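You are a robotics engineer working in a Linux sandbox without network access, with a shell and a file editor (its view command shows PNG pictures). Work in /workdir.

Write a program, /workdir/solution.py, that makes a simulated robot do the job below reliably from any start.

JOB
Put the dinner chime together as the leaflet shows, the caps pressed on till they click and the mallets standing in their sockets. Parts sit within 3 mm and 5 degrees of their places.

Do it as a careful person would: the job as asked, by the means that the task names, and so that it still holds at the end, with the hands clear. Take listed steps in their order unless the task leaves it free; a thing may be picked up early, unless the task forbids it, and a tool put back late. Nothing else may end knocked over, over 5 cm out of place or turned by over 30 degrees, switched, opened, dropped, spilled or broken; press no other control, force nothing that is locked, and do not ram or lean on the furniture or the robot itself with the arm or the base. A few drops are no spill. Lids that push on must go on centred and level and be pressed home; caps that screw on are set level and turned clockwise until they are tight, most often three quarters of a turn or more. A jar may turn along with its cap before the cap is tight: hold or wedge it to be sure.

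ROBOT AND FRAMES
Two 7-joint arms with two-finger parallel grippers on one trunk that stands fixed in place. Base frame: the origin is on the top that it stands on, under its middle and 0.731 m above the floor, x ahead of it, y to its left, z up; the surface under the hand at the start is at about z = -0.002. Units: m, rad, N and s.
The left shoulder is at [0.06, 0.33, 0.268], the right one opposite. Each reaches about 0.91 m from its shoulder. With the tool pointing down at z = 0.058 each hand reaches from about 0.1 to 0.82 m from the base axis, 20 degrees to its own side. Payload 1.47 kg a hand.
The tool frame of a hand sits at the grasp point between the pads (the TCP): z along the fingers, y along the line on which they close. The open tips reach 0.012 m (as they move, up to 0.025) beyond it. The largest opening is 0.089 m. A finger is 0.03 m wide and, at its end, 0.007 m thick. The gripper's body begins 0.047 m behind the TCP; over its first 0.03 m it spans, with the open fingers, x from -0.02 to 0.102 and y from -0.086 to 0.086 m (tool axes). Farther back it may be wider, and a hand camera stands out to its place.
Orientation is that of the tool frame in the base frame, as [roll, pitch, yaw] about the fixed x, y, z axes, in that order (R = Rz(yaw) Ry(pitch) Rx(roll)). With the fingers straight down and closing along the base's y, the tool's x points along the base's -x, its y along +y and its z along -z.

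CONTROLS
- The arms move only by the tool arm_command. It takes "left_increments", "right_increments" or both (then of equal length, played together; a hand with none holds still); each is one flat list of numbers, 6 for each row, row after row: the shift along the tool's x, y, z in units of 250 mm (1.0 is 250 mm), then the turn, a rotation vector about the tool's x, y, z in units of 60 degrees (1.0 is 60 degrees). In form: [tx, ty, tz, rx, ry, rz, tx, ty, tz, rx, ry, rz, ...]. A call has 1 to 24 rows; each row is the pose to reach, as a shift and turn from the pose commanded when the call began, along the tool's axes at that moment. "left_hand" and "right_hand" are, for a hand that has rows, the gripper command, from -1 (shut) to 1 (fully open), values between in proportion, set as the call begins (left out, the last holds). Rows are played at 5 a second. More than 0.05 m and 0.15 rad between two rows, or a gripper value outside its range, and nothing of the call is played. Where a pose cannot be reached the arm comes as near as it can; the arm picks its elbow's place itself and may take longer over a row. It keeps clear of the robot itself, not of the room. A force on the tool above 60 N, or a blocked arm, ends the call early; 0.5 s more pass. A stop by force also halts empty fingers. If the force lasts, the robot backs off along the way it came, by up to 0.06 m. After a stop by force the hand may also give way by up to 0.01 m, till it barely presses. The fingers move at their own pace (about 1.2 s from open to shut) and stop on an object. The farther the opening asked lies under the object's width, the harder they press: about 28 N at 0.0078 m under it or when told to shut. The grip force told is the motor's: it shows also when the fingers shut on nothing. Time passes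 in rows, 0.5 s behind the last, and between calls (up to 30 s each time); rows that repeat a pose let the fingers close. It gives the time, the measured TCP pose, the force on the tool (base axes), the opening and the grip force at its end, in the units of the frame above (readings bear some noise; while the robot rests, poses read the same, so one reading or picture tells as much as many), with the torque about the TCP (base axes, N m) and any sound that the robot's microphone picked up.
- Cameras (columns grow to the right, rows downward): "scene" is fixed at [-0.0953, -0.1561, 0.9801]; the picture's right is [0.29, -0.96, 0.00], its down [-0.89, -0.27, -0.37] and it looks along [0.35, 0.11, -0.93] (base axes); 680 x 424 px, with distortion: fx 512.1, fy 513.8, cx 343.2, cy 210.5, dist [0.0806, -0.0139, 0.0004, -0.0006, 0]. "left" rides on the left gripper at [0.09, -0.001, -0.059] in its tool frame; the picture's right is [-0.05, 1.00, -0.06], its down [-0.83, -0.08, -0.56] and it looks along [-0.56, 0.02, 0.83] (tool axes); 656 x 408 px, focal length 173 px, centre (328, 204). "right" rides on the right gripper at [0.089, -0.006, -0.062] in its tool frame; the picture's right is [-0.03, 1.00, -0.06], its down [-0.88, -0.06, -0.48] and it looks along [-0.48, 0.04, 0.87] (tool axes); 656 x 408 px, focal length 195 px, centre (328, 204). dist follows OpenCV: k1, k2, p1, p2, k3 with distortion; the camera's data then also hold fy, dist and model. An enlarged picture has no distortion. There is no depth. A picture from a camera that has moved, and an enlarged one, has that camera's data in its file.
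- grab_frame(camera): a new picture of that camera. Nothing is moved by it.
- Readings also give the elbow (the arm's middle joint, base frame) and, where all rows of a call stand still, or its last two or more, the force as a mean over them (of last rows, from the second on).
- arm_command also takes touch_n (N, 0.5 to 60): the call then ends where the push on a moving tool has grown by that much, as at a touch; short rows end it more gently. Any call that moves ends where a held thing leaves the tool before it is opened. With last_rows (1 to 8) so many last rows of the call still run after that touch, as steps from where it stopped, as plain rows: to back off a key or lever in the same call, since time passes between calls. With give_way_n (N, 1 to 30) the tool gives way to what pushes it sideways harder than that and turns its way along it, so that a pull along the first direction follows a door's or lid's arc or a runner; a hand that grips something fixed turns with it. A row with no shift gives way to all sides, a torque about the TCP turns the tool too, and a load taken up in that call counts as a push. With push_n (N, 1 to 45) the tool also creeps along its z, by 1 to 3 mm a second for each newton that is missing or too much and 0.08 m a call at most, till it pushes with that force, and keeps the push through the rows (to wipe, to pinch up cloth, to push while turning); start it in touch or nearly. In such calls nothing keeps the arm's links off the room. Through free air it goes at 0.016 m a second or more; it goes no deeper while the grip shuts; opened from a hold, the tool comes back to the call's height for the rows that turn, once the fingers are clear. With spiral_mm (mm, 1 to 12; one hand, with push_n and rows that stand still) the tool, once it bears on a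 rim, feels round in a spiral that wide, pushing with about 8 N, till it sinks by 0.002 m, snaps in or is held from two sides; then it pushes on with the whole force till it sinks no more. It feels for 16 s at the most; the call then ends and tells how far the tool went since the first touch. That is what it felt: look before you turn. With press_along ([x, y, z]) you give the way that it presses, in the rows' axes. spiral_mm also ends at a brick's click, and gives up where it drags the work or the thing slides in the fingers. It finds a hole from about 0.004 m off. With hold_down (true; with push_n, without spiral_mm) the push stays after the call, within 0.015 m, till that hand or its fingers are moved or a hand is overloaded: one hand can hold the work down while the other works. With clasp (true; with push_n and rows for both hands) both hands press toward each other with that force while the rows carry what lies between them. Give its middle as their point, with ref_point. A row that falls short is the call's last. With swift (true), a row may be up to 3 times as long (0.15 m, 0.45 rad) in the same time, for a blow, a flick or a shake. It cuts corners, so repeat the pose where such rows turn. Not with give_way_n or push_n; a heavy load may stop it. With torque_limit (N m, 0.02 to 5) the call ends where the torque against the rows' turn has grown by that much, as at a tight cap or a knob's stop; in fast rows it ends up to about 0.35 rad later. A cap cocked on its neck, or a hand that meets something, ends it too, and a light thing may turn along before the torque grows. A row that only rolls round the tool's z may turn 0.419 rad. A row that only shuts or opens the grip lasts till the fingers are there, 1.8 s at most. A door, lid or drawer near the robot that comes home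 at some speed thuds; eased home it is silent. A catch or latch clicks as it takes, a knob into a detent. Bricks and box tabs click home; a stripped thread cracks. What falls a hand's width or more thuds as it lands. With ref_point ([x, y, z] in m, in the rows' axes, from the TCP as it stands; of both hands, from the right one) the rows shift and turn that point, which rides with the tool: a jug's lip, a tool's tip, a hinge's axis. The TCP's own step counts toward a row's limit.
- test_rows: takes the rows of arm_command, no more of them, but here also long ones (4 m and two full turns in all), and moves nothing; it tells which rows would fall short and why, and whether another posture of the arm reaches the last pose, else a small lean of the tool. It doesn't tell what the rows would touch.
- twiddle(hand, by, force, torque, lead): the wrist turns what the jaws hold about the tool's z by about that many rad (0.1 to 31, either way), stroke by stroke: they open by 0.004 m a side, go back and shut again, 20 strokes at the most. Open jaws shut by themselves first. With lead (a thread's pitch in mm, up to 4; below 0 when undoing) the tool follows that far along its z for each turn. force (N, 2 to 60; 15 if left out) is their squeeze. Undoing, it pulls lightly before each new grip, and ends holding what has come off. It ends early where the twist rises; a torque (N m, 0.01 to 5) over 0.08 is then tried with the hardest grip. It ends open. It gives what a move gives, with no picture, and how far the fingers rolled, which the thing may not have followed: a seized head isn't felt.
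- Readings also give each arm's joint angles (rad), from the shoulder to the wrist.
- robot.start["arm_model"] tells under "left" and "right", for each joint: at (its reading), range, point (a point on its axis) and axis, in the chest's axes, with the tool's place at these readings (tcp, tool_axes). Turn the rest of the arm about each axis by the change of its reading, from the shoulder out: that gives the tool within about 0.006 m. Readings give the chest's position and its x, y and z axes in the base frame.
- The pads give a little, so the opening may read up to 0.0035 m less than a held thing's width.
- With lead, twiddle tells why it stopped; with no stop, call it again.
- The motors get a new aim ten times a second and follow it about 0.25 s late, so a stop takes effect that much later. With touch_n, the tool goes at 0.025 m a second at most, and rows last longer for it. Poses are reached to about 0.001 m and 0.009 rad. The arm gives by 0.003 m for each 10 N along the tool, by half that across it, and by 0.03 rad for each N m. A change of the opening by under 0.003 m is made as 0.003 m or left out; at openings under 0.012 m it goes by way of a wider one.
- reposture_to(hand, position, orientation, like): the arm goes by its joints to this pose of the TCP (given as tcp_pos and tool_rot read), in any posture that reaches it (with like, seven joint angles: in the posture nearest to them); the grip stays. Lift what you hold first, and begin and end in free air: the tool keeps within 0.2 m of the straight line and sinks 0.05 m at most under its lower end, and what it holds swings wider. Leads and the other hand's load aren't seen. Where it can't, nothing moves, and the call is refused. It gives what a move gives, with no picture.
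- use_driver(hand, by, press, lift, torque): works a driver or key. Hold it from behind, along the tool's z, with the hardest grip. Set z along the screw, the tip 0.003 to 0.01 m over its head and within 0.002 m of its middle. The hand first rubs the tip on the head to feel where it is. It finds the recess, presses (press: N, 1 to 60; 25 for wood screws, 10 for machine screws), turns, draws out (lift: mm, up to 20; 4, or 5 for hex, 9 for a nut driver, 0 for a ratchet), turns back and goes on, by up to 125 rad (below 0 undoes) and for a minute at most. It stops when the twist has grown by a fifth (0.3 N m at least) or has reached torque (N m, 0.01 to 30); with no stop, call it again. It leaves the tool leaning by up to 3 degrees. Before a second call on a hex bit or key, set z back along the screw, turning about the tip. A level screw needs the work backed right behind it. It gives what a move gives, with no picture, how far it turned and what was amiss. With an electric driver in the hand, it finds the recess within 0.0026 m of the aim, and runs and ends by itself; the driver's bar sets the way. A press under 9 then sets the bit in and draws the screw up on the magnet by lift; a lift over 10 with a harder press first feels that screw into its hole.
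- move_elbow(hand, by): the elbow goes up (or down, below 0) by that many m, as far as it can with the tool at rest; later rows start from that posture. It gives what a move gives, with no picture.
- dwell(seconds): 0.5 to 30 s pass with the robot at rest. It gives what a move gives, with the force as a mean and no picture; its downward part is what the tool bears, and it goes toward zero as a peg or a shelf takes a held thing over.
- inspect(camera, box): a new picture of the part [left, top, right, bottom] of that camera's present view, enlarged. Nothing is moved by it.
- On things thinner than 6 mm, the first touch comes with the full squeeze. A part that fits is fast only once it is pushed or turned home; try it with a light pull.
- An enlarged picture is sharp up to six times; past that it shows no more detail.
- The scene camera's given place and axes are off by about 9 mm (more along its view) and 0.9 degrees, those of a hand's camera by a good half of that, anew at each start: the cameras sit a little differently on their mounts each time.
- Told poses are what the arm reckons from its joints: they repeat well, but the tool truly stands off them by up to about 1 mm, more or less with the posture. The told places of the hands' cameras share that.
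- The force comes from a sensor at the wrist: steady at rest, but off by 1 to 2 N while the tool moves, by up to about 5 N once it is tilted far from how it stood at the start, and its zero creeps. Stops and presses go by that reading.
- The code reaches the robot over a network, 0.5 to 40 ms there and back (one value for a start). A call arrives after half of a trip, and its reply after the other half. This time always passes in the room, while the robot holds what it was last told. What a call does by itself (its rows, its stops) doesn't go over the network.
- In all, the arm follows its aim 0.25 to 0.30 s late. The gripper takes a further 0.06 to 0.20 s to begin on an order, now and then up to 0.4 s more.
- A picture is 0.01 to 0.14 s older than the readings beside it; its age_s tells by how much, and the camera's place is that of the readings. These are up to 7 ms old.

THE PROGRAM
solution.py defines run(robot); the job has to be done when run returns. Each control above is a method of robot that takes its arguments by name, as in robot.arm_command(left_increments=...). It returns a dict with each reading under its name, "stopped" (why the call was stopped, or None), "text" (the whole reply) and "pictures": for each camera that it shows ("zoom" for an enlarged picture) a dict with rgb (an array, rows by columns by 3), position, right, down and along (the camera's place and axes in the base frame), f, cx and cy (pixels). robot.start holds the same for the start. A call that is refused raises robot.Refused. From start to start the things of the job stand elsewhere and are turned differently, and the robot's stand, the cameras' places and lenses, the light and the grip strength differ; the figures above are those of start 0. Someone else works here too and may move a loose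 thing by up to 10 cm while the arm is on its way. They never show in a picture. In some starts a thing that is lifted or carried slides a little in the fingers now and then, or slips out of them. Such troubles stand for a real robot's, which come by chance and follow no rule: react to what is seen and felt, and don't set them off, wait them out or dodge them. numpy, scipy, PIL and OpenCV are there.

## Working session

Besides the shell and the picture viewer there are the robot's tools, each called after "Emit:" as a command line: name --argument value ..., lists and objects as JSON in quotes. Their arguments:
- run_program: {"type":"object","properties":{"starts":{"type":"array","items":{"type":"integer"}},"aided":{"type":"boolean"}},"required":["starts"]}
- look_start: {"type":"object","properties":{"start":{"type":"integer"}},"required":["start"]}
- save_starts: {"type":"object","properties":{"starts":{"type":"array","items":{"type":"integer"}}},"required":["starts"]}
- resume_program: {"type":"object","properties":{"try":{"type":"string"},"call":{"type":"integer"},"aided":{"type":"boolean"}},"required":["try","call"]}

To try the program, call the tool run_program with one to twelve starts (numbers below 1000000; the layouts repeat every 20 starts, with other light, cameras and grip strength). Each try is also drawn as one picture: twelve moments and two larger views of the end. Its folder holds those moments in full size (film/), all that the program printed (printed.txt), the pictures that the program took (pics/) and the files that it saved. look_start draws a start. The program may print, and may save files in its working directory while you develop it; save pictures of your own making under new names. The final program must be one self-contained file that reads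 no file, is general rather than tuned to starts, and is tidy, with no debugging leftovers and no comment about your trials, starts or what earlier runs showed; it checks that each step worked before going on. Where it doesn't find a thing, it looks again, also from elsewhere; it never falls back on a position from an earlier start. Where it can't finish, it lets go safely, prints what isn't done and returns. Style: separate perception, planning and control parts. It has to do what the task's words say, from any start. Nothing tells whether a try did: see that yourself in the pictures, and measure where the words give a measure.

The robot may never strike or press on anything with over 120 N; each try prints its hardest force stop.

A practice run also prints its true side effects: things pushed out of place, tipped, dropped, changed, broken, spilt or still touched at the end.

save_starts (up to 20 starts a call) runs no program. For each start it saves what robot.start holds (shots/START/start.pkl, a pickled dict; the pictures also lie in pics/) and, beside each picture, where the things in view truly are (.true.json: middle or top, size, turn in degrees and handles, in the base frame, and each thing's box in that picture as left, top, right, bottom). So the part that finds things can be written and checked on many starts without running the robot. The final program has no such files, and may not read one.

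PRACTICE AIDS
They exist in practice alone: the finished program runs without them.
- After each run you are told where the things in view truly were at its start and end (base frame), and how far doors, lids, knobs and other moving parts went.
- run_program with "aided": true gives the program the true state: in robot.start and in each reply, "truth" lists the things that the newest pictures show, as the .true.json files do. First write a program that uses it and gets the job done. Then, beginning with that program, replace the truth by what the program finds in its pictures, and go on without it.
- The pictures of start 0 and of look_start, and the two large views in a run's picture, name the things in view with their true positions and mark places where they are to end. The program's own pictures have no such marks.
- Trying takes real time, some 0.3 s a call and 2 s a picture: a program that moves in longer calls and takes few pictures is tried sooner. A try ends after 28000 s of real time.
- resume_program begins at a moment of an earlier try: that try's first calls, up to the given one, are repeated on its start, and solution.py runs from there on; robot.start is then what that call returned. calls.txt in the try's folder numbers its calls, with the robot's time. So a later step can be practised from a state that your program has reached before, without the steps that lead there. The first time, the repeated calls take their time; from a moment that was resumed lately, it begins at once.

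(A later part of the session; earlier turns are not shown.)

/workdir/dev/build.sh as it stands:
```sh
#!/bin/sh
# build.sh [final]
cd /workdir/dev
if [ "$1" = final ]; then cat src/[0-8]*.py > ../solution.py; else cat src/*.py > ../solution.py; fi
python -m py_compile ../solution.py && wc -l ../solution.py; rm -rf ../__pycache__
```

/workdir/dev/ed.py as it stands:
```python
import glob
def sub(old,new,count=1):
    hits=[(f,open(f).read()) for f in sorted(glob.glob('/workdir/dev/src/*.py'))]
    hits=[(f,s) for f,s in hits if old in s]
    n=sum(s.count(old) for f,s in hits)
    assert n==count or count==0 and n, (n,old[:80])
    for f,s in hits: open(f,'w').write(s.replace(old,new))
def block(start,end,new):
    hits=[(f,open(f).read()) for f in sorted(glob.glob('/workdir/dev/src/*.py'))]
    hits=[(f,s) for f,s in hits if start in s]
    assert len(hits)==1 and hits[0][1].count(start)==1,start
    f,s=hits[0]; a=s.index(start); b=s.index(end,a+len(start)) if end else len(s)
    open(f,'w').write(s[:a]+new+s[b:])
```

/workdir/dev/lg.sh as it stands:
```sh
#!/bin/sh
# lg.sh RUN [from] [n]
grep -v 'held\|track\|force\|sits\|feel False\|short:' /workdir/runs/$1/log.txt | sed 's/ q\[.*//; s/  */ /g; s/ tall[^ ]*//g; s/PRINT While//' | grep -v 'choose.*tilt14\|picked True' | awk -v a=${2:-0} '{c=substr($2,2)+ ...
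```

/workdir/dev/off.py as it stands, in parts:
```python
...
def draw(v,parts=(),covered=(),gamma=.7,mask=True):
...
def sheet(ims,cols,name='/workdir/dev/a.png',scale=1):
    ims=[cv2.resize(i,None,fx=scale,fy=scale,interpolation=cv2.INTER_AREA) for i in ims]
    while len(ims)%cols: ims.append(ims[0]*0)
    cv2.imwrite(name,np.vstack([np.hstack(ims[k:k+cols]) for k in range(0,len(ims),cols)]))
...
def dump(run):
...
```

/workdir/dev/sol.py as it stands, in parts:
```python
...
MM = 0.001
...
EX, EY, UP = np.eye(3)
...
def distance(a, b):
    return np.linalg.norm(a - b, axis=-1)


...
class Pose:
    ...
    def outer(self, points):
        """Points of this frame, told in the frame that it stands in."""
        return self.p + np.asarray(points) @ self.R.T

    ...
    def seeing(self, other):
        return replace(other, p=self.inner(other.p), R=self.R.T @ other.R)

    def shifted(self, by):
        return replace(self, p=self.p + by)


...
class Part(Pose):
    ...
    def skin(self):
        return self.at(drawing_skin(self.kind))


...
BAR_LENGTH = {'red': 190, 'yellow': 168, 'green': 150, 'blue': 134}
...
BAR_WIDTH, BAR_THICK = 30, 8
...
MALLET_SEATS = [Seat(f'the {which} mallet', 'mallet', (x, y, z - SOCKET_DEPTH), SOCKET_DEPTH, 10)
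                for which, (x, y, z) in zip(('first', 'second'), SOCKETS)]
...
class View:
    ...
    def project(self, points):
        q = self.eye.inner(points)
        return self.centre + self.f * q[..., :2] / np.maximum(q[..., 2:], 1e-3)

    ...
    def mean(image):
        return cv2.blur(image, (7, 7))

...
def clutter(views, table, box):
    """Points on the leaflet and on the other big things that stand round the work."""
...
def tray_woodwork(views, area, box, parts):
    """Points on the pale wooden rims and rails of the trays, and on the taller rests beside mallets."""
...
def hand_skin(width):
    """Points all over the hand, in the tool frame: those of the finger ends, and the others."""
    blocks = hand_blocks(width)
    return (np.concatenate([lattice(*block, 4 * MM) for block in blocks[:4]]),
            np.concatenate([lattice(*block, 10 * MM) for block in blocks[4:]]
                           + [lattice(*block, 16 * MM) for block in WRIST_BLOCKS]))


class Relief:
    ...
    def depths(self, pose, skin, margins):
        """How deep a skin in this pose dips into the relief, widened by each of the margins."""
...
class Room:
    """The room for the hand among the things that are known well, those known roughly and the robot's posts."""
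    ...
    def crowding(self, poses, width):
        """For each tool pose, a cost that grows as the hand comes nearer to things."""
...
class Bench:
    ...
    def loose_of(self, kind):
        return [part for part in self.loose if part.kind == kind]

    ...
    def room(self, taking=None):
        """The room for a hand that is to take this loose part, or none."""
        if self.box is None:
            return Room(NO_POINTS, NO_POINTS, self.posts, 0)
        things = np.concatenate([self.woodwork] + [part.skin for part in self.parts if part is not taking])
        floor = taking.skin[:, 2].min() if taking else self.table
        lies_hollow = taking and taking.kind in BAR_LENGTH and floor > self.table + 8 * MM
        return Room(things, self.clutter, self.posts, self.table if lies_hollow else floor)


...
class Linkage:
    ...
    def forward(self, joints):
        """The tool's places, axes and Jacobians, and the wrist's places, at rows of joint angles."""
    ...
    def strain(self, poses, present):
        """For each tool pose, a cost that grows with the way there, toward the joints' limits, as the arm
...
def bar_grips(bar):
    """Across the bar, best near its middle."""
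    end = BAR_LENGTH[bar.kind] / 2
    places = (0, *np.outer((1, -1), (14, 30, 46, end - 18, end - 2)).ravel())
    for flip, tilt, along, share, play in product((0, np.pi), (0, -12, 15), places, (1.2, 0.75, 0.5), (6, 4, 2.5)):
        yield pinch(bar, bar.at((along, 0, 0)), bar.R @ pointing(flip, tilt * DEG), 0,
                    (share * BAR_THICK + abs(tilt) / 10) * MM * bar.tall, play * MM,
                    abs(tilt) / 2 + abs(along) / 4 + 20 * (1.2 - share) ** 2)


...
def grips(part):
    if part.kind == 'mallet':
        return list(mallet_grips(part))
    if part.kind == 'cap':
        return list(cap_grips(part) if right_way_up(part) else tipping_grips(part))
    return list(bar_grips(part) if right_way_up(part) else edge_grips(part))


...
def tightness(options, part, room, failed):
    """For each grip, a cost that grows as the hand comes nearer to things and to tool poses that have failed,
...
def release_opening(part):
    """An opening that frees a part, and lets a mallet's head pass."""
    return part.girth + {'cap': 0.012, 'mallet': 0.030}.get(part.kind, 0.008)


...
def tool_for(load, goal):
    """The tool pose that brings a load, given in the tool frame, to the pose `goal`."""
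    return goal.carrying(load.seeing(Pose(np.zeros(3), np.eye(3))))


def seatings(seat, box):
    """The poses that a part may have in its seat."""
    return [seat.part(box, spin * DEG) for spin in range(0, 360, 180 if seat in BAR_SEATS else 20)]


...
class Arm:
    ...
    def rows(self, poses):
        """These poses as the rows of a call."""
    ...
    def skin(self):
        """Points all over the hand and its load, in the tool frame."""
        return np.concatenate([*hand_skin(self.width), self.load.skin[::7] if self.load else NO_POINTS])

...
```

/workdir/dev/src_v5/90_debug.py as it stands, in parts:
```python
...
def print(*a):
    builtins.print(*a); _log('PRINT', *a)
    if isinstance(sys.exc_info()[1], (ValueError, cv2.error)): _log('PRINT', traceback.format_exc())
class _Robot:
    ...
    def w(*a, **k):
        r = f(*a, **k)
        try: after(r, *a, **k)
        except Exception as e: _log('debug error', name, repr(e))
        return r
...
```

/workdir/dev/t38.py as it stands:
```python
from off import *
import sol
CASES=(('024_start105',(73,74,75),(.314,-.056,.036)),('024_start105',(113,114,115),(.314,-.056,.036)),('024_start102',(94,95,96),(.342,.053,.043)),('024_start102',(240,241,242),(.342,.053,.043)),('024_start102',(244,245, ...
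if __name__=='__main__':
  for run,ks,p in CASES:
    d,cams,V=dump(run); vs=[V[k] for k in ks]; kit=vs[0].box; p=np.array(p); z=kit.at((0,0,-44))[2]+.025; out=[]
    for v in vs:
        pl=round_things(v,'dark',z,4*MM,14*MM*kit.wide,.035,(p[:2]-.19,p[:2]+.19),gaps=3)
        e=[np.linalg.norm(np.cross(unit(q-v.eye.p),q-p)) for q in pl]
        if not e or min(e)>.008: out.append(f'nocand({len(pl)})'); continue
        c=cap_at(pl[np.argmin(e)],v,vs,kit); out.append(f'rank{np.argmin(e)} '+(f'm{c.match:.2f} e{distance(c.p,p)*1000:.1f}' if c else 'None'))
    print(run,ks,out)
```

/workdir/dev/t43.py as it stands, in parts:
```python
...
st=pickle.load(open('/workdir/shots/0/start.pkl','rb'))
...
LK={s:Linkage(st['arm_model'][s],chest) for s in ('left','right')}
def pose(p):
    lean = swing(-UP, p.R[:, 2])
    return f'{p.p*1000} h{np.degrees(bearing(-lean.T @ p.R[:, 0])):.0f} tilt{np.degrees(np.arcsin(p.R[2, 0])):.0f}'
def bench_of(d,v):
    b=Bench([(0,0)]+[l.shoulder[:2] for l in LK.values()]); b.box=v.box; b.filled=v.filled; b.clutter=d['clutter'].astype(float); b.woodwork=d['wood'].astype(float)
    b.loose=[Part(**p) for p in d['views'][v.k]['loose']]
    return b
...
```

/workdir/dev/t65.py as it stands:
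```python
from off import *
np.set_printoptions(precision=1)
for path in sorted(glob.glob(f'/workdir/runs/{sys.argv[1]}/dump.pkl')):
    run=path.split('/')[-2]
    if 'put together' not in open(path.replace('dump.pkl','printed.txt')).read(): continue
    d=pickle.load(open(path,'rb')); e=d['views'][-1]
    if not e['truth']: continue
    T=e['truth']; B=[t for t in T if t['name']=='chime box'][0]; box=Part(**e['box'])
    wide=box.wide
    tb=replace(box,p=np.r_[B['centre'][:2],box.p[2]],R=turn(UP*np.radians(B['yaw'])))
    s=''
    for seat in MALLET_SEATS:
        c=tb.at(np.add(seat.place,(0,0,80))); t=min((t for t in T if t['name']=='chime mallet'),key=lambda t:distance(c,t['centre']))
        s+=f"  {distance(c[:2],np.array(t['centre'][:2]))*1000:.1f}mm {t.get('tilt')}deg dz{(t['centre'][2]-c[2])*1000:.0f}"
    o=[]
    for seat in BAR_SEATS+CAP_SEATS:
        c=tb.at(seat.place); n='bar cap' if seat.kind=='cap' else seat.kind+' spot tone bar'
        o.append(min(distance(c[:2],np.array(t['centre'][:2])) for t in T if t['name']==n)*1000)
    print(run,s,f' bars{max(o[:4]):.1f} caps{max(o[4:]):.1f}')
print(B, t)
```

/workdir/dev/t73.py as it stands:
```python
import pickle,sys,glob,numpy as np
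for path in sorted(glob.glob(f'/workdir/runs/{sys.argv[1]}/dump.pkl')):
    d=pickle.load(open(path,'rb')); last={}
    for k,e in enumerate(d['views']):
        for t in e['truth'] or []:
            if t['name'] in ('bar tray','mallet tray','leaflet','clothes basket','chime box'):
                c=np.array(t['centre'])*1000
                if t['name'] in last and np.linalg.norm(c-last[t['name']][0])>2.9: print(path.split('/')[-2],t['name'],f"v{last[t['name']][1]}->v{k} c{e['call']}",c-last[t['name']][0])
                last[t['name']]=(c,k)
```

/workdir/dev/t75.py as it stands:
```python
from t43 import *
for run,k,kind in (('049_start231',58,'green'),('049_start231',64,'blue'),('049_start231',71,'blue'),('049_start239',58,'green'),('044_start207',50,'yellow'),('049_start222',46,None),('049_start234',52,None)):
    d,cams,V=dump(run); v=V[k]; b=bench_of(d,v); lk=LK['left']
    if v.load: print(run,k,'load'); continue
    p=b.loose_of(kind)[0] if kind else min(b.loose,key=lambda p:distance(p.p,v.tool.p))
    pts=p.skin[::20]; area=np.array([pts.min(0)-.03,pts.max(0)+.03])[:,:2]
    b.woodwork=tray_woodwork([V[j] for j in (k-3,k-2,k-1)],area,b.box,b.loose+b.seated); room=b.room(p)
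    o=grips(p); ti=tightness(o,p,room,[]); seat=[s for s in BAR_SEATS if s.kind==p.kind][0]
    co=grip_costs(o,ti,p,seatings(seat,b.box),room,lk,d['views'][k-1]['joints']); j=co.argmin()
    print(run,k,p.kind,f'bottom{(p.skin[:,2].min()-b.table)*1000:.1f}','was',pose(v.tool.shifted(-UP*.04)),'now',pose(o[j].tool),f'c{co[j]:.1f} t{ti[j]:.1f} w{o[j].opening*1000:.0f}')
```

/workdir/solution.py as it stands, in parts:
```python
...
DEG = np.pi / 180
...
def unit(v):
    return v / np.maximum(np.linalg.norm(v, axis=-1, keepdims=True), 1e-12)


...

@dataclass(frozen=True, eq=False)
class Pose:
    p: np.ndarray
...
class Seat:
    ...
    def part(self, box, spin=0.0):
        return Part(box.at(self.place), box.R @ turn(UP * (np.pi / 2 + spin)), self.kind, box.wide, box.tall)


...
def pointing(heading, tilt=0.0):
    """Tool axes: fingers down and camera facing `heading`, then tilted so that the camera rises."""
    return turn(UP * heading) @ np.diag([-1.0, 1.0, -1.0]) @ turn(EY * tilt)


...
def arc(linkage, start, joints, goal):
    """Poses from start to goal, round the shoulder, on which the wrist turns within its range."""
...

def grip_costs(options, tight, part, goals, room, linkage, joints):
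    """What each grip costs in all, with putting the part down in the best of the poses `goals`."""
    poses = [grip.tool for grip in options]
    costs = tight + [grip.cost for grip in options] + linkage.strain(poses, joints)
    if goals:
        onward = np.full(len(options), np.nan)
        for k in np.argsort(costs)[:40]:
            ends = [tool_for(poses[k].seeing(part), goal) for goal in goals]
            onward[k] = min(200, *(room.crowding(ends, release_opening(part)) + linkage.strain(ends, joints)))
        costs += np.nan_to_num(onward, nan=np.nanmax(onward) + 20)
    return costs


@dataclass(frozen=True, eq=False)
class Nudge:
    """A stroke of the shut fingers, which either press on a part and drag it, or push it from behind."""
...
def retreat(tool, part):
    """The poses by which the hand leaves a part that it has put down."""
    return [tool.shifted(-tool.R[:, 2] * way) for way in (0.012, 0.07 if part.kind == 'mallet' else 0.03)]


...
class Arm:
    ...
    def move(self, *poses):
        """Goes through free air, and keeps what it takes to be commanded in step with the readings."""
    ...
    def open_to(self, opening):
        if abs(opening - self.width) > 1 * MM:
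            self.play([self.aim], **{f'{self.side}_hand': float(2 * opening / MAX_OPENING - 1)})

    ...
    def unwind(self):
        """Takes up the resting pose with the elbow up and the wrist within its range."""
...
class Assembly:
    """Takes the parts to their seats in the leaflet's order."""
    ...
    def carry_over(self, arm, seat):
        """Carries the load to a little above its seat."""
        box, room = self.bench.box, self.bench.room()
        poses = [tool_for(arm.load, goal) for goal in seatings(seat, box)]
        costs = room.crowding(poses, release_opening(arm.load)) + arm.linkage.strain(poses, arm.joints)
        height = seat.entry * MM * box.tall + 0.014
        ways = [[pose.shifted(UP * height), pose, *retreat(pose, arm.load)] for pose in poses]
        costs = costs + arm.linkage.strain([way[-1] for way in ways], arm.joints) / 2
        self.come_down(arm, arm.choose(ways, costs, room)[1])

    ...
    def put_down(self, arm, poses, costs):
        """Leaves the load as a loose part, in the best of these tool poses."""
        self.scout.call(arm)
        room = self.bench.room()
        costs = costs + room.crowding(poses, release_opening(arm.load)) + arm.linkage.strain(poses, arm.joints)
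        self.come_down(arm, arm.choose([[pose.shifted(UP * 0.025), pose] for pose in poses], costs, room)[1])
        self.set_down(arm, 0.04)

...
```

```bash
cd /workdir/dev && cat > t75b.py <<'E'
from t43 import *
ims=[]
for run,k,kind in (('049_start231',58,'green'),('049_start231',64,'blue'),('049_start239',58,'green'),('044_start207',50,'yellow')):
    d,cams,V=dump(run); v=V[k]; b=bench_of(d,v); lk=LK['left']
    p=b.loose_of(kind)[0]
    pts=p.skin[::20]; area=np.array([pts.min(0)-.03,pts.max(0)+.03])[:,:2]
    b.woodwork=w=tray_woodwork([V[j] for j in (k-3,k-2,k-1)],area,b.box,b.loose+b.seated); room=b.room(p)
    tool=v.tool.shifted(-UP*.04)
    print(run,k,f'table{b.table*1000:.1f} tall{b.box.tall:.2f} wood z{w[:,2].max()*1000:.1f}',[(t['name'],t['foot_top_z']) for t in v.truth if t['name'] in ('bar tray',kind+' spot tone bar')],[(room.fine.depths(tool,hand_skin(x)[0],[0,.0015])*1000) for x in (v.width,p.girth+.002)])
    im=draw(v,mask=False)
    for Q,c in ((w,(0,255,0)),*[((lambda P:P[P[:,2]<P[:,2].min()+.004])(tool.outer(hand_skin(x)[0])),c) for x,c in ((v.width,(0,0,255)),(p.girth,(255,0,0)))]):
        for q in v.project(Q).round().astype(int): cv2.circle(im,tuple(map(int,q)),1,c,-1)
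    ims.append(im[:,150:480])
sheet(ims,4)
E
python t75b.py
```

```text
049_start231 58 table-0.9 tall0.91 wood z10.5 [('green spot tone bar', [0.014, 0.021]), ('bar tray', [0.0, 0.014])] [array([-10.2,  -5.7]), array([-10.7,  -4.8])]
049_start231 64 table-0.9 tall0.91 wood z10.5 [('blue spot tone bar', [0.014, 0.021]), ('bar tray', [0.0, 0.014])] [array([-6.3, -6.2]), array([-12.5,  -5.3])]
049_start239 58 table-10.9 tall1.12 wood z3.1 [('green spot tone bar', [0.006, 0.015]), ('bar tray', [-0.01, 0.006])] [array([-0.9, -0.9]), array([-7. ,  0.1])]
044_start207 50 table-7.5 tall1.02 wood z5.3 [('yellow spot tone bar', [0.006, 0.014]), ('bar tray', [-0.007, 0.006])] [array([-10.9, -10.9]), array([-10.2,  -3.8])]
```

View /workdir/dev/a.png

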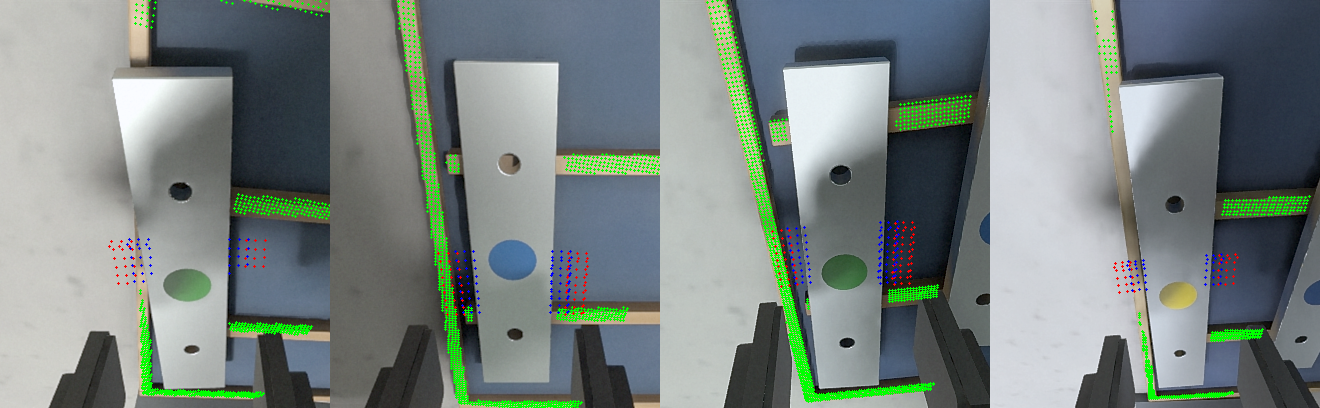

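```bash
cd /workdir/dev && cat > e62.py <<'E'
from ed import *
sub('''        floor = taking.skin[:, 2].min() if taking else self.table
        lies_hollow = taking and taking.kind in BAR_LENGTH and floor > self.table + 8 * MM
        return Room(things, self.clutter, self.posts, self.table if lies_hollow else floor)
''','''        return Room(things, self.clutter, self.posts, taking.skin[:, 2].min() if taking else self.table)
''')
sub('''    """Across the bar, best near its middle."""''','''    """Across the bar, best near its middle, with the finger tips clear of what it lies on."""''')
sub("places, (1.2, 0.75, 0.5), (6, 4, 2.5)):","places, (0.85, 0.7, 0.5), (6, 4, 2.5)):")
sub('''                    (share * BAR_THICK + abs(tilt) / 10) * MM * bar.tall, play * MM,
                    abs(tilt) / 2 + abs(along) / 4 + 20 * (1.2 - share) ** 2)''','''                    share * BAR_THICK * MM * bar.tall, play * MM,
                    abs(tilt) / 1.5 + abs(along) / 4 + 80 * (0.85 - share) ** 2)''')
E
python e62.py; ./build.sh; python t75.py
```

```text
2300 ../solution.py
049_start231 58 green bottom13.4 was [256.  386.8  37.5] h-166 tilt-12 now [256.5 387.   41.2] h-166 tilt-12 c11.4 t0.0 w42
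049_start231 64 blue bottom13.9 was [281.6 237.2  40.4] h7 tilt-0 now [281.7 237.1  39.3] h7 tilt-0 c8.2 t0.0 w42
049_start231 71 blue bottom5.9 was [259.4 283.8  30.8] h109 tilt-12 now [255.6 296.6  33.7] h109 tilt-12 c19.6 t2.3 w38
049_start239 58 green bottom15.8 was [396.6 314.5  27.4] h177 tilt0 now [396.3 314.6  31. ] h176 tilt-0 c5.1 t0.0 w43
044_start207 50 yellow bottom13.0 was [267.1 368.8  30. ] h-176 tilt-12 now [268.2 368.6  34.1] h-176 tilt-12 c10.6 t0.0 w40
049_start222 46 yellow bottom11.8 was [337.3 342.2  82.6] h-100 tilt14 now [325.6 348.8  33.9] h-180 tilt-0 c16.4 t1.0 w40
049_start234 52 green bottom16.3 was [405.2 310.3  84.1] h-100 tilt14 now [403.8 314.4  35.6] h173 tilt-0 c3.1 t0.0 w42
```

Emit:
run_program --starts '[235,231,255,247]' --aided true

```text
start 235: the program ran to its end; ended at 800 s after 552 calls; force stops 0; side effects: none; picture: runs/051_start235/film.png
truly, at the start (base frame, m): chime box middle [0.287, -0.051, 0.029], turned -79.0 degrees; red spot tone bar middle [0.256, 0.187, 0.014], turned -89.0 degrees; yellow spot tone bar middle [0.253, 0.289, 0.014], turned 95.0 degrees; green spot tone bar middle [0.26, 0.14, 0.014], turned -83.0 degrees; blue spot tone bar middle [0.255, 0.24, 0.014], turned 96.0 degrees; chime mallet middle [0.298, -0.335, 0.016], turned -84.0 degrees; chime mallet middle [0.303, -0.386, 0.016], turned -84.0 degrees; bar cap middle [0.207, -0.211, 0.004], turned -96.0 degrees; bar cap middle [0.315, -0.192, 0.004], turned 3.0 degrees; bar cap middle [0.147, -0.29, 0.004], turned 96.0 degrees; bar cap middle [0.355, -0.266, 0.01], turned -113.0 degrees; leaflet middle [0.505, 0.007, 0.126], turned -84.0 degrees; mallet tray middle [0.304, -0.335, 0.007], turned -84.0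 degrees; bar tray middle [0.254, 0.211, 0.004], turned -85.0 degrees; yellow t-shirt middle [0.441, -0.546, 0.031], its own corners (two of the hem, then the upper outer ends) [[0.431, -0.472, 0.002], [0.444, -0.539, 0.002], [0.352, -0.6, 0.002], [0.51, -0.488, 0.002]], the middle of its top edge [0.426, -0.626, 0.006], 20% lying open; clothes basket middle [0.432, -0.544, 0.034], turned -175.0 degrees
truly, at the end (base frame, m): chime box middle [0.287, -0.051, 0.029], turned -79.0 degrees; red spot tone bar middle [0.272, 0.032, 0.046], turned -80.0 degrees; yellow spot tone bar middle [0.282, -0.016, 0.046], turned -79.0 degrees; green spot tone bar middle [0.29, -0.064, 0.046], turned -79.0 degrees; blue spot tone bar middle [0.299, -0.113, 0.046], turned 100.0 degrees; chime mallet middle [0.286, -0.147, 0.082], turned -4.0 degrees; chime mallet middle [0.361, -0.134, 0.082], turned -3.0 degrees; bar cap middle [0.32, 0.042, 0.058], turned -145.0 degrees; bar cap middle [0.328, -0.057, 0.058], turned 13.0 degrees; bar cap middle [0.324, -0.008, 0.058], turned 7.0 degrees; bar cap middle [0.333, -0.106, 0.058], turned -103.0 degrees; mallet tray middle [0.304, -0.334, 0.007], turned -84.0 degrees; yellow t-shirt middle [0.441, -0.546, 0.031], its own corners (two of the hem, then the upper outer ends) [[0.431, -0.472, 0.002], [0.444, -0.539, 0.002], [0.352, -0.6, 0.002], [0.51, -0.488, 0.002]], the middle of its top edge [0.426, -0.626, 0.006], 20% lying open; clothes basket middle [0.432, -0.544, 0.034], turned -175.0 degrees; bar tray middle [0.254, 0.211, 0.004], turned -85.0 degrees
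The chime is put together.
clock 800 calls 552 views 123 cpu 51

start 231: the program ran to its end; ended at 1041 s after 641 calls; force stops 0; side effects: none; picture: runs/051_start231/film.png
truly, at the start (base frame, m): chime box middle [0.24, 0.022, 0.031], turned 159.0 degrees; red spot tone bar middle [0.256, 0.33, 0.017], turned -83.0 degrees; yellow spot tone bar middle [0.262, 0.286, 0.017], turned 97.0 degrees; green spot tone bar middle [0.252, 0.386, 0.017], turned 104.0 degrees; blue spot tone bar middle [0.267, 0.242, 0.017], turned -83.0 degrees; chime mallet middle [0.291, -0.231, 0.02], turned -87.0 degrees; chime mallet middle [0.294, -0.286, 0.02], turned -87.0 degrees; bar cap middle [0.278, -0.113, 0.007], turned 71.0 degrees; bar cap middle [0.207, -0.185, 0.013], turned -30.0 degrees; bar cap middle [0.169, -0.15, 0.007], turned -64.0 degrees; bar cap middle [0.369, -0.184, 0.013], turned 39.0 degrees; leaflet middle [0.51, -0.027, 0.129], turned -83.0 degrees; mallet tray middle [0.297, -0.232, 0.01], turned -87.0 degrees; yellow t-shirt middle [0.435, -0.424, 0.033], its own corners (two of the hem, then the upper outer ends) [[0.427, -0.351, 0.005], [0.438, -0.418, 0.005], [0.346, -0.475, 0.005], [0.503, -0.37, 0.005]], the middle of its top edge [0.418, -0.503, 0.008], 20% lying open; clothes basket middle [0.426, -0.422, 0.039], turned -177.0 degrees; bar tray middle [0.259, 0.308, 0.007], turned -83.0 degrees
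truly, at the end (base frame, m): chime box middle [0.241, 0.022, 0.031], turned 159.0 degrees; red spot tone bar middle [0.326, -0.01, 0.048], turned 159.0 degrees; yellow spot tone bar middle [0.277, 0.008, 0.048], turned -21.0 degrees; green spot tone bar middle [0.228, 0.027, 0.048], turned -21.0 degrees; blue spot tone bar middle [0.179, 0.046, 0.048], turned -21.0 degrees; chime mallet middle [0.154, 0.077, 0.085], turned 82.0 degrees; chime mallet middle [0.126, 0.001, 0.085], turned 110.0 degrees; bar cap middle [0.213, -0.012, 0.061], turned 101.0 degrees; bar cap middle [0.165, 0.011, 0.061], turned -59.0 degrees; bar cap middle [0.307, -0.059, 0.061], turned -74.0 degrees; bar cap middle [0.26, -0.035, 0.061], turned 47.0 degrees; yellow t-shirt middle [0.435, -0.424, 0.033], its own corners (two of the hem, then the upper outer ends) [[0.427, -0.351, 0.005], [0.438, -0.418, 0.005], [0.346, -0.475, 0.005], [0.503, -0.37, 0.005]], the middle of its top edge [0.418, -0.503, 0.008], 20% lying open; clothes basket middle [0.426, -0.422, 0.039], turned -177.0 degrees; bar tray middle [0.259, 0.308, 0.007], turned -83.0 degrees; mallet tray middle [0.297, -0.234, 0.01], turned -87.0 degrees
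While fitting the red bar: it has slipped out of the fingers.
While fitting the cap of the green bar: the fingers did not get round it.
While fitting the cap of the green bar: the fingers did not get round it.
While fitting the first mallet: it has slipped out of the fingers.
While fitting the second mallet: it has slipped out of the fingers.
The chime is put together.
clock 1041 calls 641 views 160 cpu 102

start 255: the program ran to its end; ended at 753 s after 519 calls; force stops 0; side effects: none; picture: runs/051_start255/film.png
truly, at the start (base frame, m): chime box middle [0.287, -0.051, 0.029], turned -79.0 degrees; red spot tone bar middle [0.256, 0.187, 0.014], turned -89.0 degrees; yellow spot tone bar middle [0.253, 0.289, 0.014], turned 95.0 degrees; green spot tone bar middle [0.26, 0.14, 0.014], turned -83.0 degrees; blue spot tone bar middle [0.255, 0.24, 0.014], turned 96.0 degrees; chime mallet middle [0.298, -0.335, 0.016], turned -84.0 degrees; chime mallet middle [0.303, -0.386, 0.016], turned -84.0 degrees; bar cap middle [0.207, -0.211, 0.004], turned -96.0 degrees; bar cap middle [0.315, -0.192, 0.004], turned 3.0 degrees; bar cap middle [0.147, -0.29, 0.004], turned 96.0 degrees; bar cap middle [0.355, -0.266, 0.01], turned -113.0 degrees; leaflet middle [0.505, 0.007, 0.126], turned -84.0 degrees; mallet tray middle [0.304, -0.335, 0.007], turned -84.0 degrees; bar tray middle [0.254, 0.211, 0.004], turned -85.0 degrees; yellow t-shirt middle [0.441, -0.546, 0.031], its own corners (two of the hem, then the upper outer ends) [[0.431, -0.472, 0.002], [0.444, -0.539, 0.002], [0.352, -0.6, 0.002], [0.51, -0.488, 0.002]], the middle of its top edge [0.426, -0.626, 0.006], 20% lying open; clothes basket middle [0.432, -0.544, 0.034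], turned -175.0 degrees
truly, at the end (base frame, m): chime box middle [0.288, -0.051, 0.029], turned -79.0 degrees; red spot tone bar middle [0.273, 0.032, 0.046], turned -79.0 degrees; yellow spot tone bar middle [0.281, -0.017, 0.046], turned 100.0 degrees; green spot tone bar middle [0.29, -0.065, 0.046], turned -79.0 degrees; blue spot tone bar middle [0.3, -0.112, 0.046], turned -79.0 degrees; chime mallet middle [0.36, -0.134, 0.082], turned -25.0 degrees; chime mallet middle [0.286, -0.147, 0.082], turned -162.0 degrees; bar cap middle [0.321, 0.041, 0.058], turned -144.0 degrees; bar cap middle [0.328, -0.057, 0.058], turned 14.0 degrees; bar cap middle [0.324, -0.008, 0.058], turned 8.0 degrees; bar cap middle [0.334, -0.106, 0.059], turned -82.0 degrees; mallet tray middle [0.304, -0.335, 0.007], turned -84.0 degrees; yellow t-shirt middle [0.441, -0.546, 0.031], its own corners (two of the hem, then the upper outer ends) [[0.431, -0.472, 0.002], [0.444, -0.539, 0.002], [0.352, -0.6, 0.002], [0.51, -0.488, 0.002]], the middle of its top edge [0.426, -0.626, 0.006], 20% lying open; clothes basket middle [0.432, -0.544, 0.034], turned -175.0 degrees; bar tray middle [0.254, 0.211, 0.004], turned -85.0 degrees
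The chime is put together.
clock 753 calls 519 views 114 cpu 48

start 247: the program ran to its end; ended at 739 s after 440 calls; force stops 0; side effects: none; picture: runs/051_start247/film.png
truly, at the start (base frame, m): chime box middle [0.211, -0.009, 0.028], turned 48.0 degrees; red spot tone bar middle [0.268, 0.25, 0.01], turned 93.0 degrees; yellow spot tone bar middle [0.264, 0.368, 0.01], turned 94.0 degrees; green spot tone bar middle [0.271, 0.199, 0.01], turned 93.0 degrees; blue spot tone bar middle [0.265, 0.302, 0.01], turned 93.0 degrees; chime mallet middle [0.26, -0.256, 0.012], turned -90.0 degrees; chime mallet middle [0.261, -0.308, 0.012], turned -90.0 degrees; bar cap middle [0.136, -0.196, 0.001], turned -100.0 degrees; bar cap middle [0.257, -0.183, 0.006], turned 45.0 degrees; bar cap middle [0.135, -0.157, 0.001], turned -158.0 degrees; bar cap middle [0.348, -0.217, 0.006], turned 145.0 degrees; leaflet middle [0.495, -0.025, 0.124], turned -91.0 degrees; mallet tray middle [0.267, -0.256, 0.003], turned -90.0 degrees; bar tray middle [0.267, 0.276, -0.001], turned -87.0 degrees; yellow t-shirt middle [0.397, -0.475, 0.026], its own corners (two of the hem, then the upper outer ends) [[0.392, -0.401, -0.002], [0.4, -0.469, -0.002], [0.305, -0.522, -0.002], [0.468, -0.423, -0.002]], the middle of its top edge [0.376, -0.554, 0.001], 20% lying open; clothes basket middle [0.388, -0.472, 0.031], turned -180.0 degrees
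truly, at the end (base frame, m): chime box middle [0.211, -0.01, 0.028], turned 48.0 degrees; red spot tone bar middle [0.153, -0.073, 0.047], turned 48.0 degrees; yellow spot tone bar middle [0.187, -0.037, 0.047], turned 48.0 degrees; green spot tone bar middle [0.219, 0.0, 0.047], turned -132.0 degrees; blue spot tone bar middle [0.253, 0.037, 0.047], turned 48.0 degrees; chime mallet middle [0.231, 0.099, 0.089], turned 98.0 degrees; chime mallet middle [0.288, 0.048, 0.089], turned 40.0 degrees; bar cap middle [0.154, -0.007, 0.061], turned -102.0 degrees; bar cap middle [0.226, 0.06, 0.061], turned 83.0 degrees; bar cap middle [0.117, -0.04, 0.061], turned -18.0 degrees; bar cap middle [0.19, 0.026, 0.061], turned -157.0 degrees; yellow t-shirt middle [0.397, -0.475, 0.026], its own corners (two of the hem, then the upper outer ends) [[0.392, -0.401, -0.002], [0.4, -0.469, -0.002], [0.305, -0.522, -0.002], [0.468, -0.423, -0.002]], the middle of its top edge [0.376, -0.554, 0.001], 20% lying open; clothes basket middle [0.388, -0.472, 0.031], turned -180.0 degrees; bar tray middle [0.267, 0.276, -0.001], turned -87.0 degrees; mallet tray middle [0.267, -0.256, 0.003], turned -90.0 degrees
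While fitting the cap of the red bar: it is no longer where it was seen.
The chime is put together.
clock 739 calls 440 views 119 cpu 69
```

```bash
cd /workdir/dev && python rep.py '051*' 12; python t65.py '051*' | head -4; python t73.py '051*'
```

```text
== 051_start231
c87 v30 survey right cap m0.85 at[ 280.9 -121.7 6.2] err[ 2.9 -8.7 -0.8] tilt0.0/0
c113 v38 survey left cap m0.84 at[305.3 313.4 13.7] err[ 27.3 426.4 6.7] tilt86.5/0
c113 v38 survey left cap m0.84 at[237.3 304.9 13.1] err[-40.7 417.9 6.1] tilt86.3/0
c135 v42 fitting the red bar: it has slipped out of the fingers.
c327 v88 choose right cost40.7 rank0 [ 260.5 -118.6 33.9] h15 tilt-15 roll0 top121
c336 v89 fitting the cap of the green bar: the fingers did not get round it.
c344 v92 choose right cost33.6 rank0 [ 261. -119.5 34.1] h-165 tilt15 roll0 top121
c353 v93 fitting the cap of the green bar: the fingers did not get round it.
c361 v96 picked False
c369 v96 NUDGED
c376 v99 examine None
c478 v123 fitting the first mallet: it has slipped out of the fingers.
looks per seat [2, 1, 1, 1, 1, 1, 1, 1, 2, 3]
== 051_start235
c285 v75 UNWOUND right
c321 v75 choose right cost82.7 rank37 [ 161.9 -281.4 27.4] h-150 tilt-15 roll0 top308
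looks per seat [1, 1, 1, 1, 1, 1, 1, 1, 2, 1]
== 051_start247
c241 v68 choose right cost30.3 rank0 [ 135.8 -155.4 29.2] h60 tilt15 roll0 top122
c245 v69 hover False cap m0.00 at[ 134.6 -157.4 1.4] err[-1.4 38.6 0.4] tilt0.1/0
c245 v69 fitting the cap of the red bar: it is no longer where it was seen.
c252 v72 examine None
c394 v107 choose right cost48.0 rank0 [312. 111.1 139.6] h-171 tilt-58 roll-0 top222
looks per seat [1, 1, 1, 1, 1, 1, 1, 1, 1, 1]
== 051_start255
c299 v77 UNWOUND right
c343 v77 choose right cost102.2 rank41 [ 162.5 -281.5 27.7] h-150 tilt-15 roll0 top309
c508 v110 UNWOUND right
looks per seat [1, 2, 1, 1, 1, 1, 1, 1, 1, 1]
051_start231   0.8mm 0deg dz-0  0.6mm 0deg dz-0  bars0.8 caps0.9
051_start235   1.5mm 1deg dz-0  0.5mm 0deg dz-0  bars1.8 caps1.1
051_start247   1.3mm 0deg dz-0  0.5mm 0deg dz-0  bars1.0 caps0.8
051_start255   2.0mm 0deg dz-0  1.5mm 0deg dz-0  bars1.2 caps0.9
051_start247 leaflet v109->v110 c406 [5. 2. 0.]
```

```bash
cd /workdir/dev && grep -E ' c(28[6-9]|29[0-9]) ' ../runs/051_start235/log.txt | sed 's/  */ /g; s/.*short: right hand would fall short//' | cut -c1-150 | head -8; ./lg.sh 051_start247 345 22 150; cat > t76.py <<'E'
from t43 import *
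run,k,si=sys.argv[1],int(sys.argv[2]),int(sys.argv[3])
d,cams,V=dump(run); v=V[k]; b=bench_of(d,v); lk=LK['right']; J=d['views'][k-1]['joints']
top=b.clutter[b.clutter[:,2]>b.table+.25]; lk.wall=top[:,0].mean()+.05; print('wall',lk.wall)
p=min(b.loose_of('mallet'),key=lambda p:distance(p.mark,v.tool.p)); room=b.room(p); goals=seatings(MALLET_SEATS[si],b.box)
o=grips(p); ti=tightness(o,p,room,[]); sn=lk.strain([g.tool for g in o],J); base=ti+sn+[g.cost for g in o]
keys=list(product((40,50,32,-28,-15),(0,-10,10,-20,20),(36,44,52,60,70,85),range(5))); rows=[]
for j in range(0,len(o),5):
    j+=base[j:j+5].argmin()
    ends=[tool_for(o[j].tool.seeing(p),g) for g in goals]; c=room.crowding(ends,release_opening(p)); s=lk.strain(ends,J); e=(c+s).argmin()
    rows.append((base[j]+c[e]+s[e],f'{keys[j]} rank{(base<base[j]).sum()} t{ti[j]:.0f} s{sn[j]:.0f} g{o[j].cost:.0f} | c{c[e]:.0f} s{s[e]:.0f} {pose(ends[e])}'))
for r in sorted(rows)[:8]: print(f'{r[0]:.0f}',r[1])
E
python t76.py 051_start247 107 1
```

```text
: row 21, 22 (row 21: the arm would meet the robot's body; short by 0.042 m and 0.0 rad; another posture of the arm reaches the last 
: row 21, 22 (row 21: the arm would meet the robot's body; short by 0.042 m and 0.0 rad; another posture of the arm reaches the last 
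: row 23, 24 (row 23: the arm would meet the robot's body; short by 0.042 m and 0.0 rad; another posture of the arm reaches the last 
: row 23, 24 (row 23: the arm would meet the robot's body; short by 0.042 m and 0.0 rad; another posture of the arm reaches the last 
: row 23, 24 (row 23: the arm would meet the robot's body; short by 0.042 m and 0.0 rad; another posture of the arm reaches the last 
: row 23, 24 (row 23: the arm would meet the robot's body; short by 0.042 m and 0.0 rad; another posture of the arm reaches the last 
: row 16, 17 (row 16: the arm would meet the robot's body; short by 0.197 m and 0.0 rad; no clear posture reaches the last pose from 
: row 16, 17 (row 16: the arm would meet the robot's body; short by 0.087 m and 0.0 rad; no clear posture reaches the last pose from 
 c348 v97 hover True cap m0.88 at[ 256. -182.9 7.4] err[-1. 0.1 1.4] tilt0.2/0
 c353 v97 choose right cost1.6 rank0 [231.5 53.8 113.8] h-52 tilt-0 roll-0 top107
 c358 v99 feel True of-18.8 z84.9 w15.2 F[0.4 0. 1. ]
 c360 v99 SEATED the cap of the blue bar
 c361 v99 choose right cost0.7 rank0 [226.4 59.7 96.2] h-60 tilt0 roll0 top115
 c366 v100 feel True of-20.0 z94.5 w0.0 F[ 0.3 -0.2 1.4]
 c368 v100 reply None {'heard': 'snap'}
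 c384 v106 examine mallet m0.89 at[ 177.9 -256.3 12.7] err[-0.3 0.3 0.6] tilt90.1/90
 c384 v106 tight 0.0
 c385 v106 choose right cost24.5 rank0 [ 273.6 -251.8 34. ] h-2 tilt32 roll-10 top135
 c389 v107 hover True mallet m0.95 at[ 178.1 -256.1 12.7] err[-0. 0.5 0.6] tilt90.1/90
 c394 v107 choose right cost48.0 rank0 [312. 111.1 139.6] h-171 tilt-58 roll-0 top222
 c400 v109 feel True of-48.6 z102.4 w7.7 F[-0.5 -0.3 0.8]
 c402 v109 SEATED the first mallet
 c410 v112 examine mallet m0.90 at[ 178.4 -308.3 13. ] err[-1. 0.2 0.9] tilt90.1/90
 c410 v112 tight 2.0
 c411 v112 choose right cost22.0 rank0 [ 282.4 -299.7 34.6] h-5 tilt30 roll-20 top134
 c415 v113 hover True mallet m0.92 at[ 178.8 -308.1 13. ] err[-0.5 0.5 0.9] tilt90.1/90
 c420 v113 choose right cost4.6 rank0 [327.2 -25.5 149. ] h118 tilt-58 roll0 top216
 c427 v115 feel True of-48.9 z111.3 w7.7 F[ 0.8 -1.9 -1.3]
 c429 v115 SEATED the second mallet
 c440 v118 PRINT The chime is put together.
wall 0.6106807742000759
18 (32, -10, 60, 1) rank0 t1 s6 g7 | c1 s3 [294.6  27.1 103.1] h109 tilt-58
20 (32, -10, 70, 1) rank1 t1 s5 g9 | c1 s3 [294.6  27.1  93.1] h109 tilt-58
20 (32, -10, 52, 1) rank5 t3 s7 g7 | c1 s3 [294.6  27.1 111.1] h109 tilt-58
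21 (32, 0, 60, 0) rank3 t1 s13 g2 | c3 s2 [297.2  30.3 101.9] h119 tilt-58
22 (32, -20, 52, 3) rank10 t3 s3 g11 | c2 s2 [298.7  27.6 111.9] h119 tilt-58
22 (32, -20, 60, 3) rank11 t3 s3 g12 | c2 s2 [298.7  27.6 103.9] h119 tilt-58
22 (32, -10, 44, 1) rank17 t4 s7 g7 | c1 s2 [294.6  27.1 119.1] h109 tilt-58
22 (32, 0, 70, 0) rank7 t1 s12 g4 | c3 s2 [297.2  30.3  91.9] h119 tilt-58
```

```bash
cd /workdir/dev && python t76.py 051_start247 107 0; cat > t77.py <<'E'
from t43 import *
d,cams,V=dump('051_start247'); b=bench_of(d,V[109]); lk=LK['right']
for k in (107,108,109,110,112,118):
    e=d['views'][k]; q=e['joints']; tcp,R,_,w=lk.forward(q[None]); print(k,pose(V[k].tool),q,'wrist',w[0]*1000,[(t['centre'],t['yaw'],t['tilt'],t['size'],t['foot_top_z']) for t in e['truth'] if t['name']=='leaflet'])
c=b.clutter
for z in (.02,.1,.2,.25,.3):
    s=c[(abs(c[:,2]-z)<.003)&(c[:,1]>-.3)&(c[:,0]>.38)]
    if len(s): print(z,s.min(0)*1000,s.max(0)*1000)
m=st['arm_model']['right']; print(np.array(m['point'])*1000,np.array(m['axis']).round(2),np.array(m['tcp'])*1000)
E
python t77.py; grep -E 'choose.*tilt-[45]' ../runs/044_start207/log.txt | sed 's/  */ /g' | cut -c1-150
```

```text
wall 0.6106807742000759
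25 (32, -10, 60, 1) rank0 t1 s6 g7 | c6 s4 [250.4 109.  103.1] h-151 tilt-58
25 (32, -10, 44, 1) rank17 t4 s7 g7 | c2 s4 [250.4 109.  119.1] h-151 tilt-58
27 (32, -10, 52, 1) rank5 t3 s7 g7 | c6 s4 [250.4 109.  111.1] h-151 tilt-58
27 (32, -10, 70, 1) rank1 t1 s5 g9 | c7 s4 [250.4 109.   93.1] h-151 tilt-58
27 (40, -10, 60, 1) rank42 t7 s10 g5 | c2 s3 [250.1 108.9 106.5] h-151 tilt-50
28 (40, -10, 70, 1) rank56 t7 s9 g7 | c2 s3 [250.1 108.9  96.5] h-151 tilt-50
28 (40, 10, 70, 1) rank57 t3 s13 g7 | c2 s3 [250.1 108.9  96.5] h-151 tilt-50
29 (40, 20, 70, 3) rank39 t4 s7 g12 | c4 s3 [252.8 105.9  97.6] h-161 tilt-50
107 [ 273.7 -251.2   74.3] h-2 tilt31 [ 0.7 -0.  -0.4  2.6  0.   1.2 -2.8] wrist [ 343.7 -234.2  321.9] [([0.495, -0.025, 0.124], -91.0, 0, [0.399, 0.184, 0.262], [-0.007, 0.255])]
108 [253.  101.5 149.4] h-171 tilt-58 [ 1.   0.7 -0.3  1.4  0.7  1.9  0.5] wrist [431.   92.4 335.5] [([0.495, -0.025, 0.124], -91.0, 0, [0.399, 0.184, 0.262], [-0.007, 0.255])]
109 [253.  101.5 149.4] h-171 tilt-58 [ 1.   0.7 -0.3  1.4  0.7  1.9  0.5] wrist [431.   92.4 335.5] [([0.495, -0.025, 0.124], -91.0, 0, [0.399, 0.184, 0.262], [-0.007, 0.255])]
110 [ 356.4 -311.4  134.7] h-40 tilt14 [ 0.5 -0.4 -0.6  2.6 -0.   1.  -2.4] wrist [ 328.  -353.2  387.5] [([0.5, -0.023, 0.124], -92.0, 0, [0.399, 0.184, 0.262], [-0.007, 0.255])]
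112 [ 280.1 -403.5  134.5] h-40 tilt14 [ 0.3 -0.6 -0.7  2.8 -0.3  1.2 -2.5] wrist [ 251.3 -435.6  388.6] [([0.5, -0.023, 0.124], -92.0, 0, [0.399, 0.184, 0.262], [-0.007, 0.255])]
118 [ 220.1 -126.2  270.9] h-40 tilt14 [ 0.8 -0.8 -0.1  2.6  0.2  1.4 -1.8] wrist [ 207.4 -212.2  513.3] [([0.5, -0.023, 0.124], -92.0, 0, [0.399, 0.184, 0.262], [-0.007, 0.255])]
0.02 [ 405.9 -256.6   19.2] [423.1 193.1  21.8]
0.1 [ 384.  -298.    97.1] [628.  634.  102.3]
0.2 [ 509.4 -260.3  198.4] [526.6 189.5 201. ]
0.25 [ 537.8 -261.3  247.8] [556.5 188.5 253. ]
0.3 [ 566.3 -262.3  297.1] [585.  187.5 302.3]
[[  60.  -330.     0. ]
 [  60.  -330.     0. ]
 [ -15.2 -481.2  239.5]
 [  28.1 -464.2  263.8]
 [ 329.9 -288.3  299.9]
 [ 329.9 -288.3  299.9]
 [ 392.4 -245.   202.9]] [[ 0.   0.   1. ]
 [-0.9  0.5  0. ]
 [-0.3 -0.5  0.8]
 [-0.5  0.8  0.3]
 [ 0.8  0.6 -0.1]
 [-0.6  0.8  0. ]
 [-0.   0.  -1. ]] [ 392.4 -244.9   53.1]
 702.7 c427 v108 choose right cost18.4 rank0 [311.6 110.7 139.8] h-172 tilt-58 roll-0 top232 q[ 0.3 -0. -0.1 2.6 -0.1 1.1 -2.9]
 754.6 c454 v114 choose right cost4.6 rank0 [313.5 -28.9 147.7] h108 tilt-58 roll-0 top173 q[ 0.4 0. -0.1 2.6 0. 1.1 -2.8]
```

```bash
cd /workdir/dev && cat > e63.py <<'E'
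from ed import *
block("def grip_costs(","@dataclass(frozen=True, eq=False)\nclass Nudge",'''def grip_costs(options, tight, part, goals, room, linkage, joints):
    """What each grip costs in all, with putting the part down in the best of the poses `goals`."""
    poses = [grip.tool for grip in options]
    costs = tight + [grip.cost for grip in options] + linkage.strain(poses, joints)
    if not goals:
        return costs
    onward = np.full(len(options), np.inf)
    for k in np.argsort(costs)[:120]:
        if costs[k] < min(costs + onward) + 5:
            ends = [tool_for(poses[k].seeing(part), goal) for goal in goals]
            onward[k] = min(200, *release_costs(ends, part, room, linkage, joints))
    return costs + np.minimum(onward, onward[np.isfinite(onward)].max() + 10)


''')
sub("for way in (0.012, 0.07 if part.kind == 'mallet' else 0.03)]\n",'''for way in (0.012, 0.045 if part.kind == 'mallet' else 0.03)]


def release_costs(poses, part, room, linkage, joints):
    """For each tool pose, the cost of letting go of a part there and drawing back."""
    both = [*poses, *(retreat(pose, part)[-1] for pose in poses)]
    return (room.crowding(both, release_opening(part)) + linkage.strain(both, joints)).reshape(2, -1).max(0)
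''')
sub('''        costs = room.crowding(poses, release_opening(arm.load)) + arm.linkage.strain(poses, arm.joints)
        height''','''        costs = release_costs(poses, arm.load, room, arm.linkage, arm.joints)
        height''')
sub('''        costs = costs + arm.linkage.strain([way[-1] for way in ways], arm.joints) / 2
''','')
sub("costs = costs + room.crowding(poses, release_opening(arm.load)) + arm.linkage.strain(poses, arm.joints)","costs = costs + release_costs(poses, arm.load, room, arm.linkage, arm.joints)")
E
python e63.py; sed -i 's/c=room.crowding(ends,release_opening(p)); s=lk.strain(ends,J)/s=lk.strain(ends,J); c=release_costs(ends,p,room,lk,J)-s/' t76.py; python t76.py 051_start247 107 0 | head -5
cat src/[0-8]*.py > ../solution.py && cat >> ../solution.py <<'E'


def run(robot):
    job = Assembly(robot)
    for arm in sorted(job.arms, key=lambda arm: -arm.aim.p[1] * arm.outward):
        arm.unwind()
    left, arm = job.arms
    out = open('probe.txt', 'w')
    R = pointing(-150 * DEG, -28 * DEG); g = Pose(np.array([.1499, -.2881, .0283]), R); o = unit((g.p - arm.linkage.shoulder) * (1, 1, 0))
    def test(tag, first, rest):
        a = arc(arm.linkage, arm.aim, arm.joints, first)
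        a = [a[k] for k in np.linspace(0, len(a) - 1, 10).round().astype(int)]
        print(tag, robot.test_rows(**arm.rows(a + rest))['text'][:170].replace('\n', ' ').replace('right hand would fall short', ''), file=out, flush=True)
    for w in (0.089, 0.029):
        arm.open_to(w); print('w', w, file=out)
        test('level', g.shifted(o * .1), [g.shifted(o * x) for x in (.06, .04, .02, .01, 0)])
        test('level+down', g.shifted(o * .1 + UP * .04), [g.shifted(o * x + UP * .04) for x in (.06, .04, .02, .01, 0)] + [g])
        test('down', g.shifted(UP * .08), [g.shifted(UP * x * .01) for x in range(7, -1, -1)])
        test('down2', g.shifted(UP * .08), [g.shifted(UP * x * .01) for x in (4, 0)])
    arm.move(*arc(arm.linkage, arm.aim, arm.joints, g.shifted(UP * .11)))
    for z in (.11, .09, .07, .05, .03):
        try: arm.move(g.shifted(UP * z))
        except Setback as e: print(e, file=out)
        print(z, (arm.tool.p * 1000).round(1), arm.joints, arm.elbow, file=out, flush=True)
E
```

```text
wall 0.6106807742000759
30 (40, -10, 60, 1) rank42 t7 s10 g5 | c5 s3 [250.1 108.9 106.5] h-151 tilt-50
30 (40, 20, 70, 3) rank39 t4 s7 g12 | c6 s3 [252.8 105.9  97.6] h-161 tilt-50
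31 (-28, 0, 60, 0) rank96 t15 s1 g10 | c0 s4 [240.9  81.1 100.4] h-61 tilt62
31 (40, -10, 70, 1) rank56 t7 s9 g7 | c5 s3 [250.1 108.9  96.5] h-151 tilt-50
```

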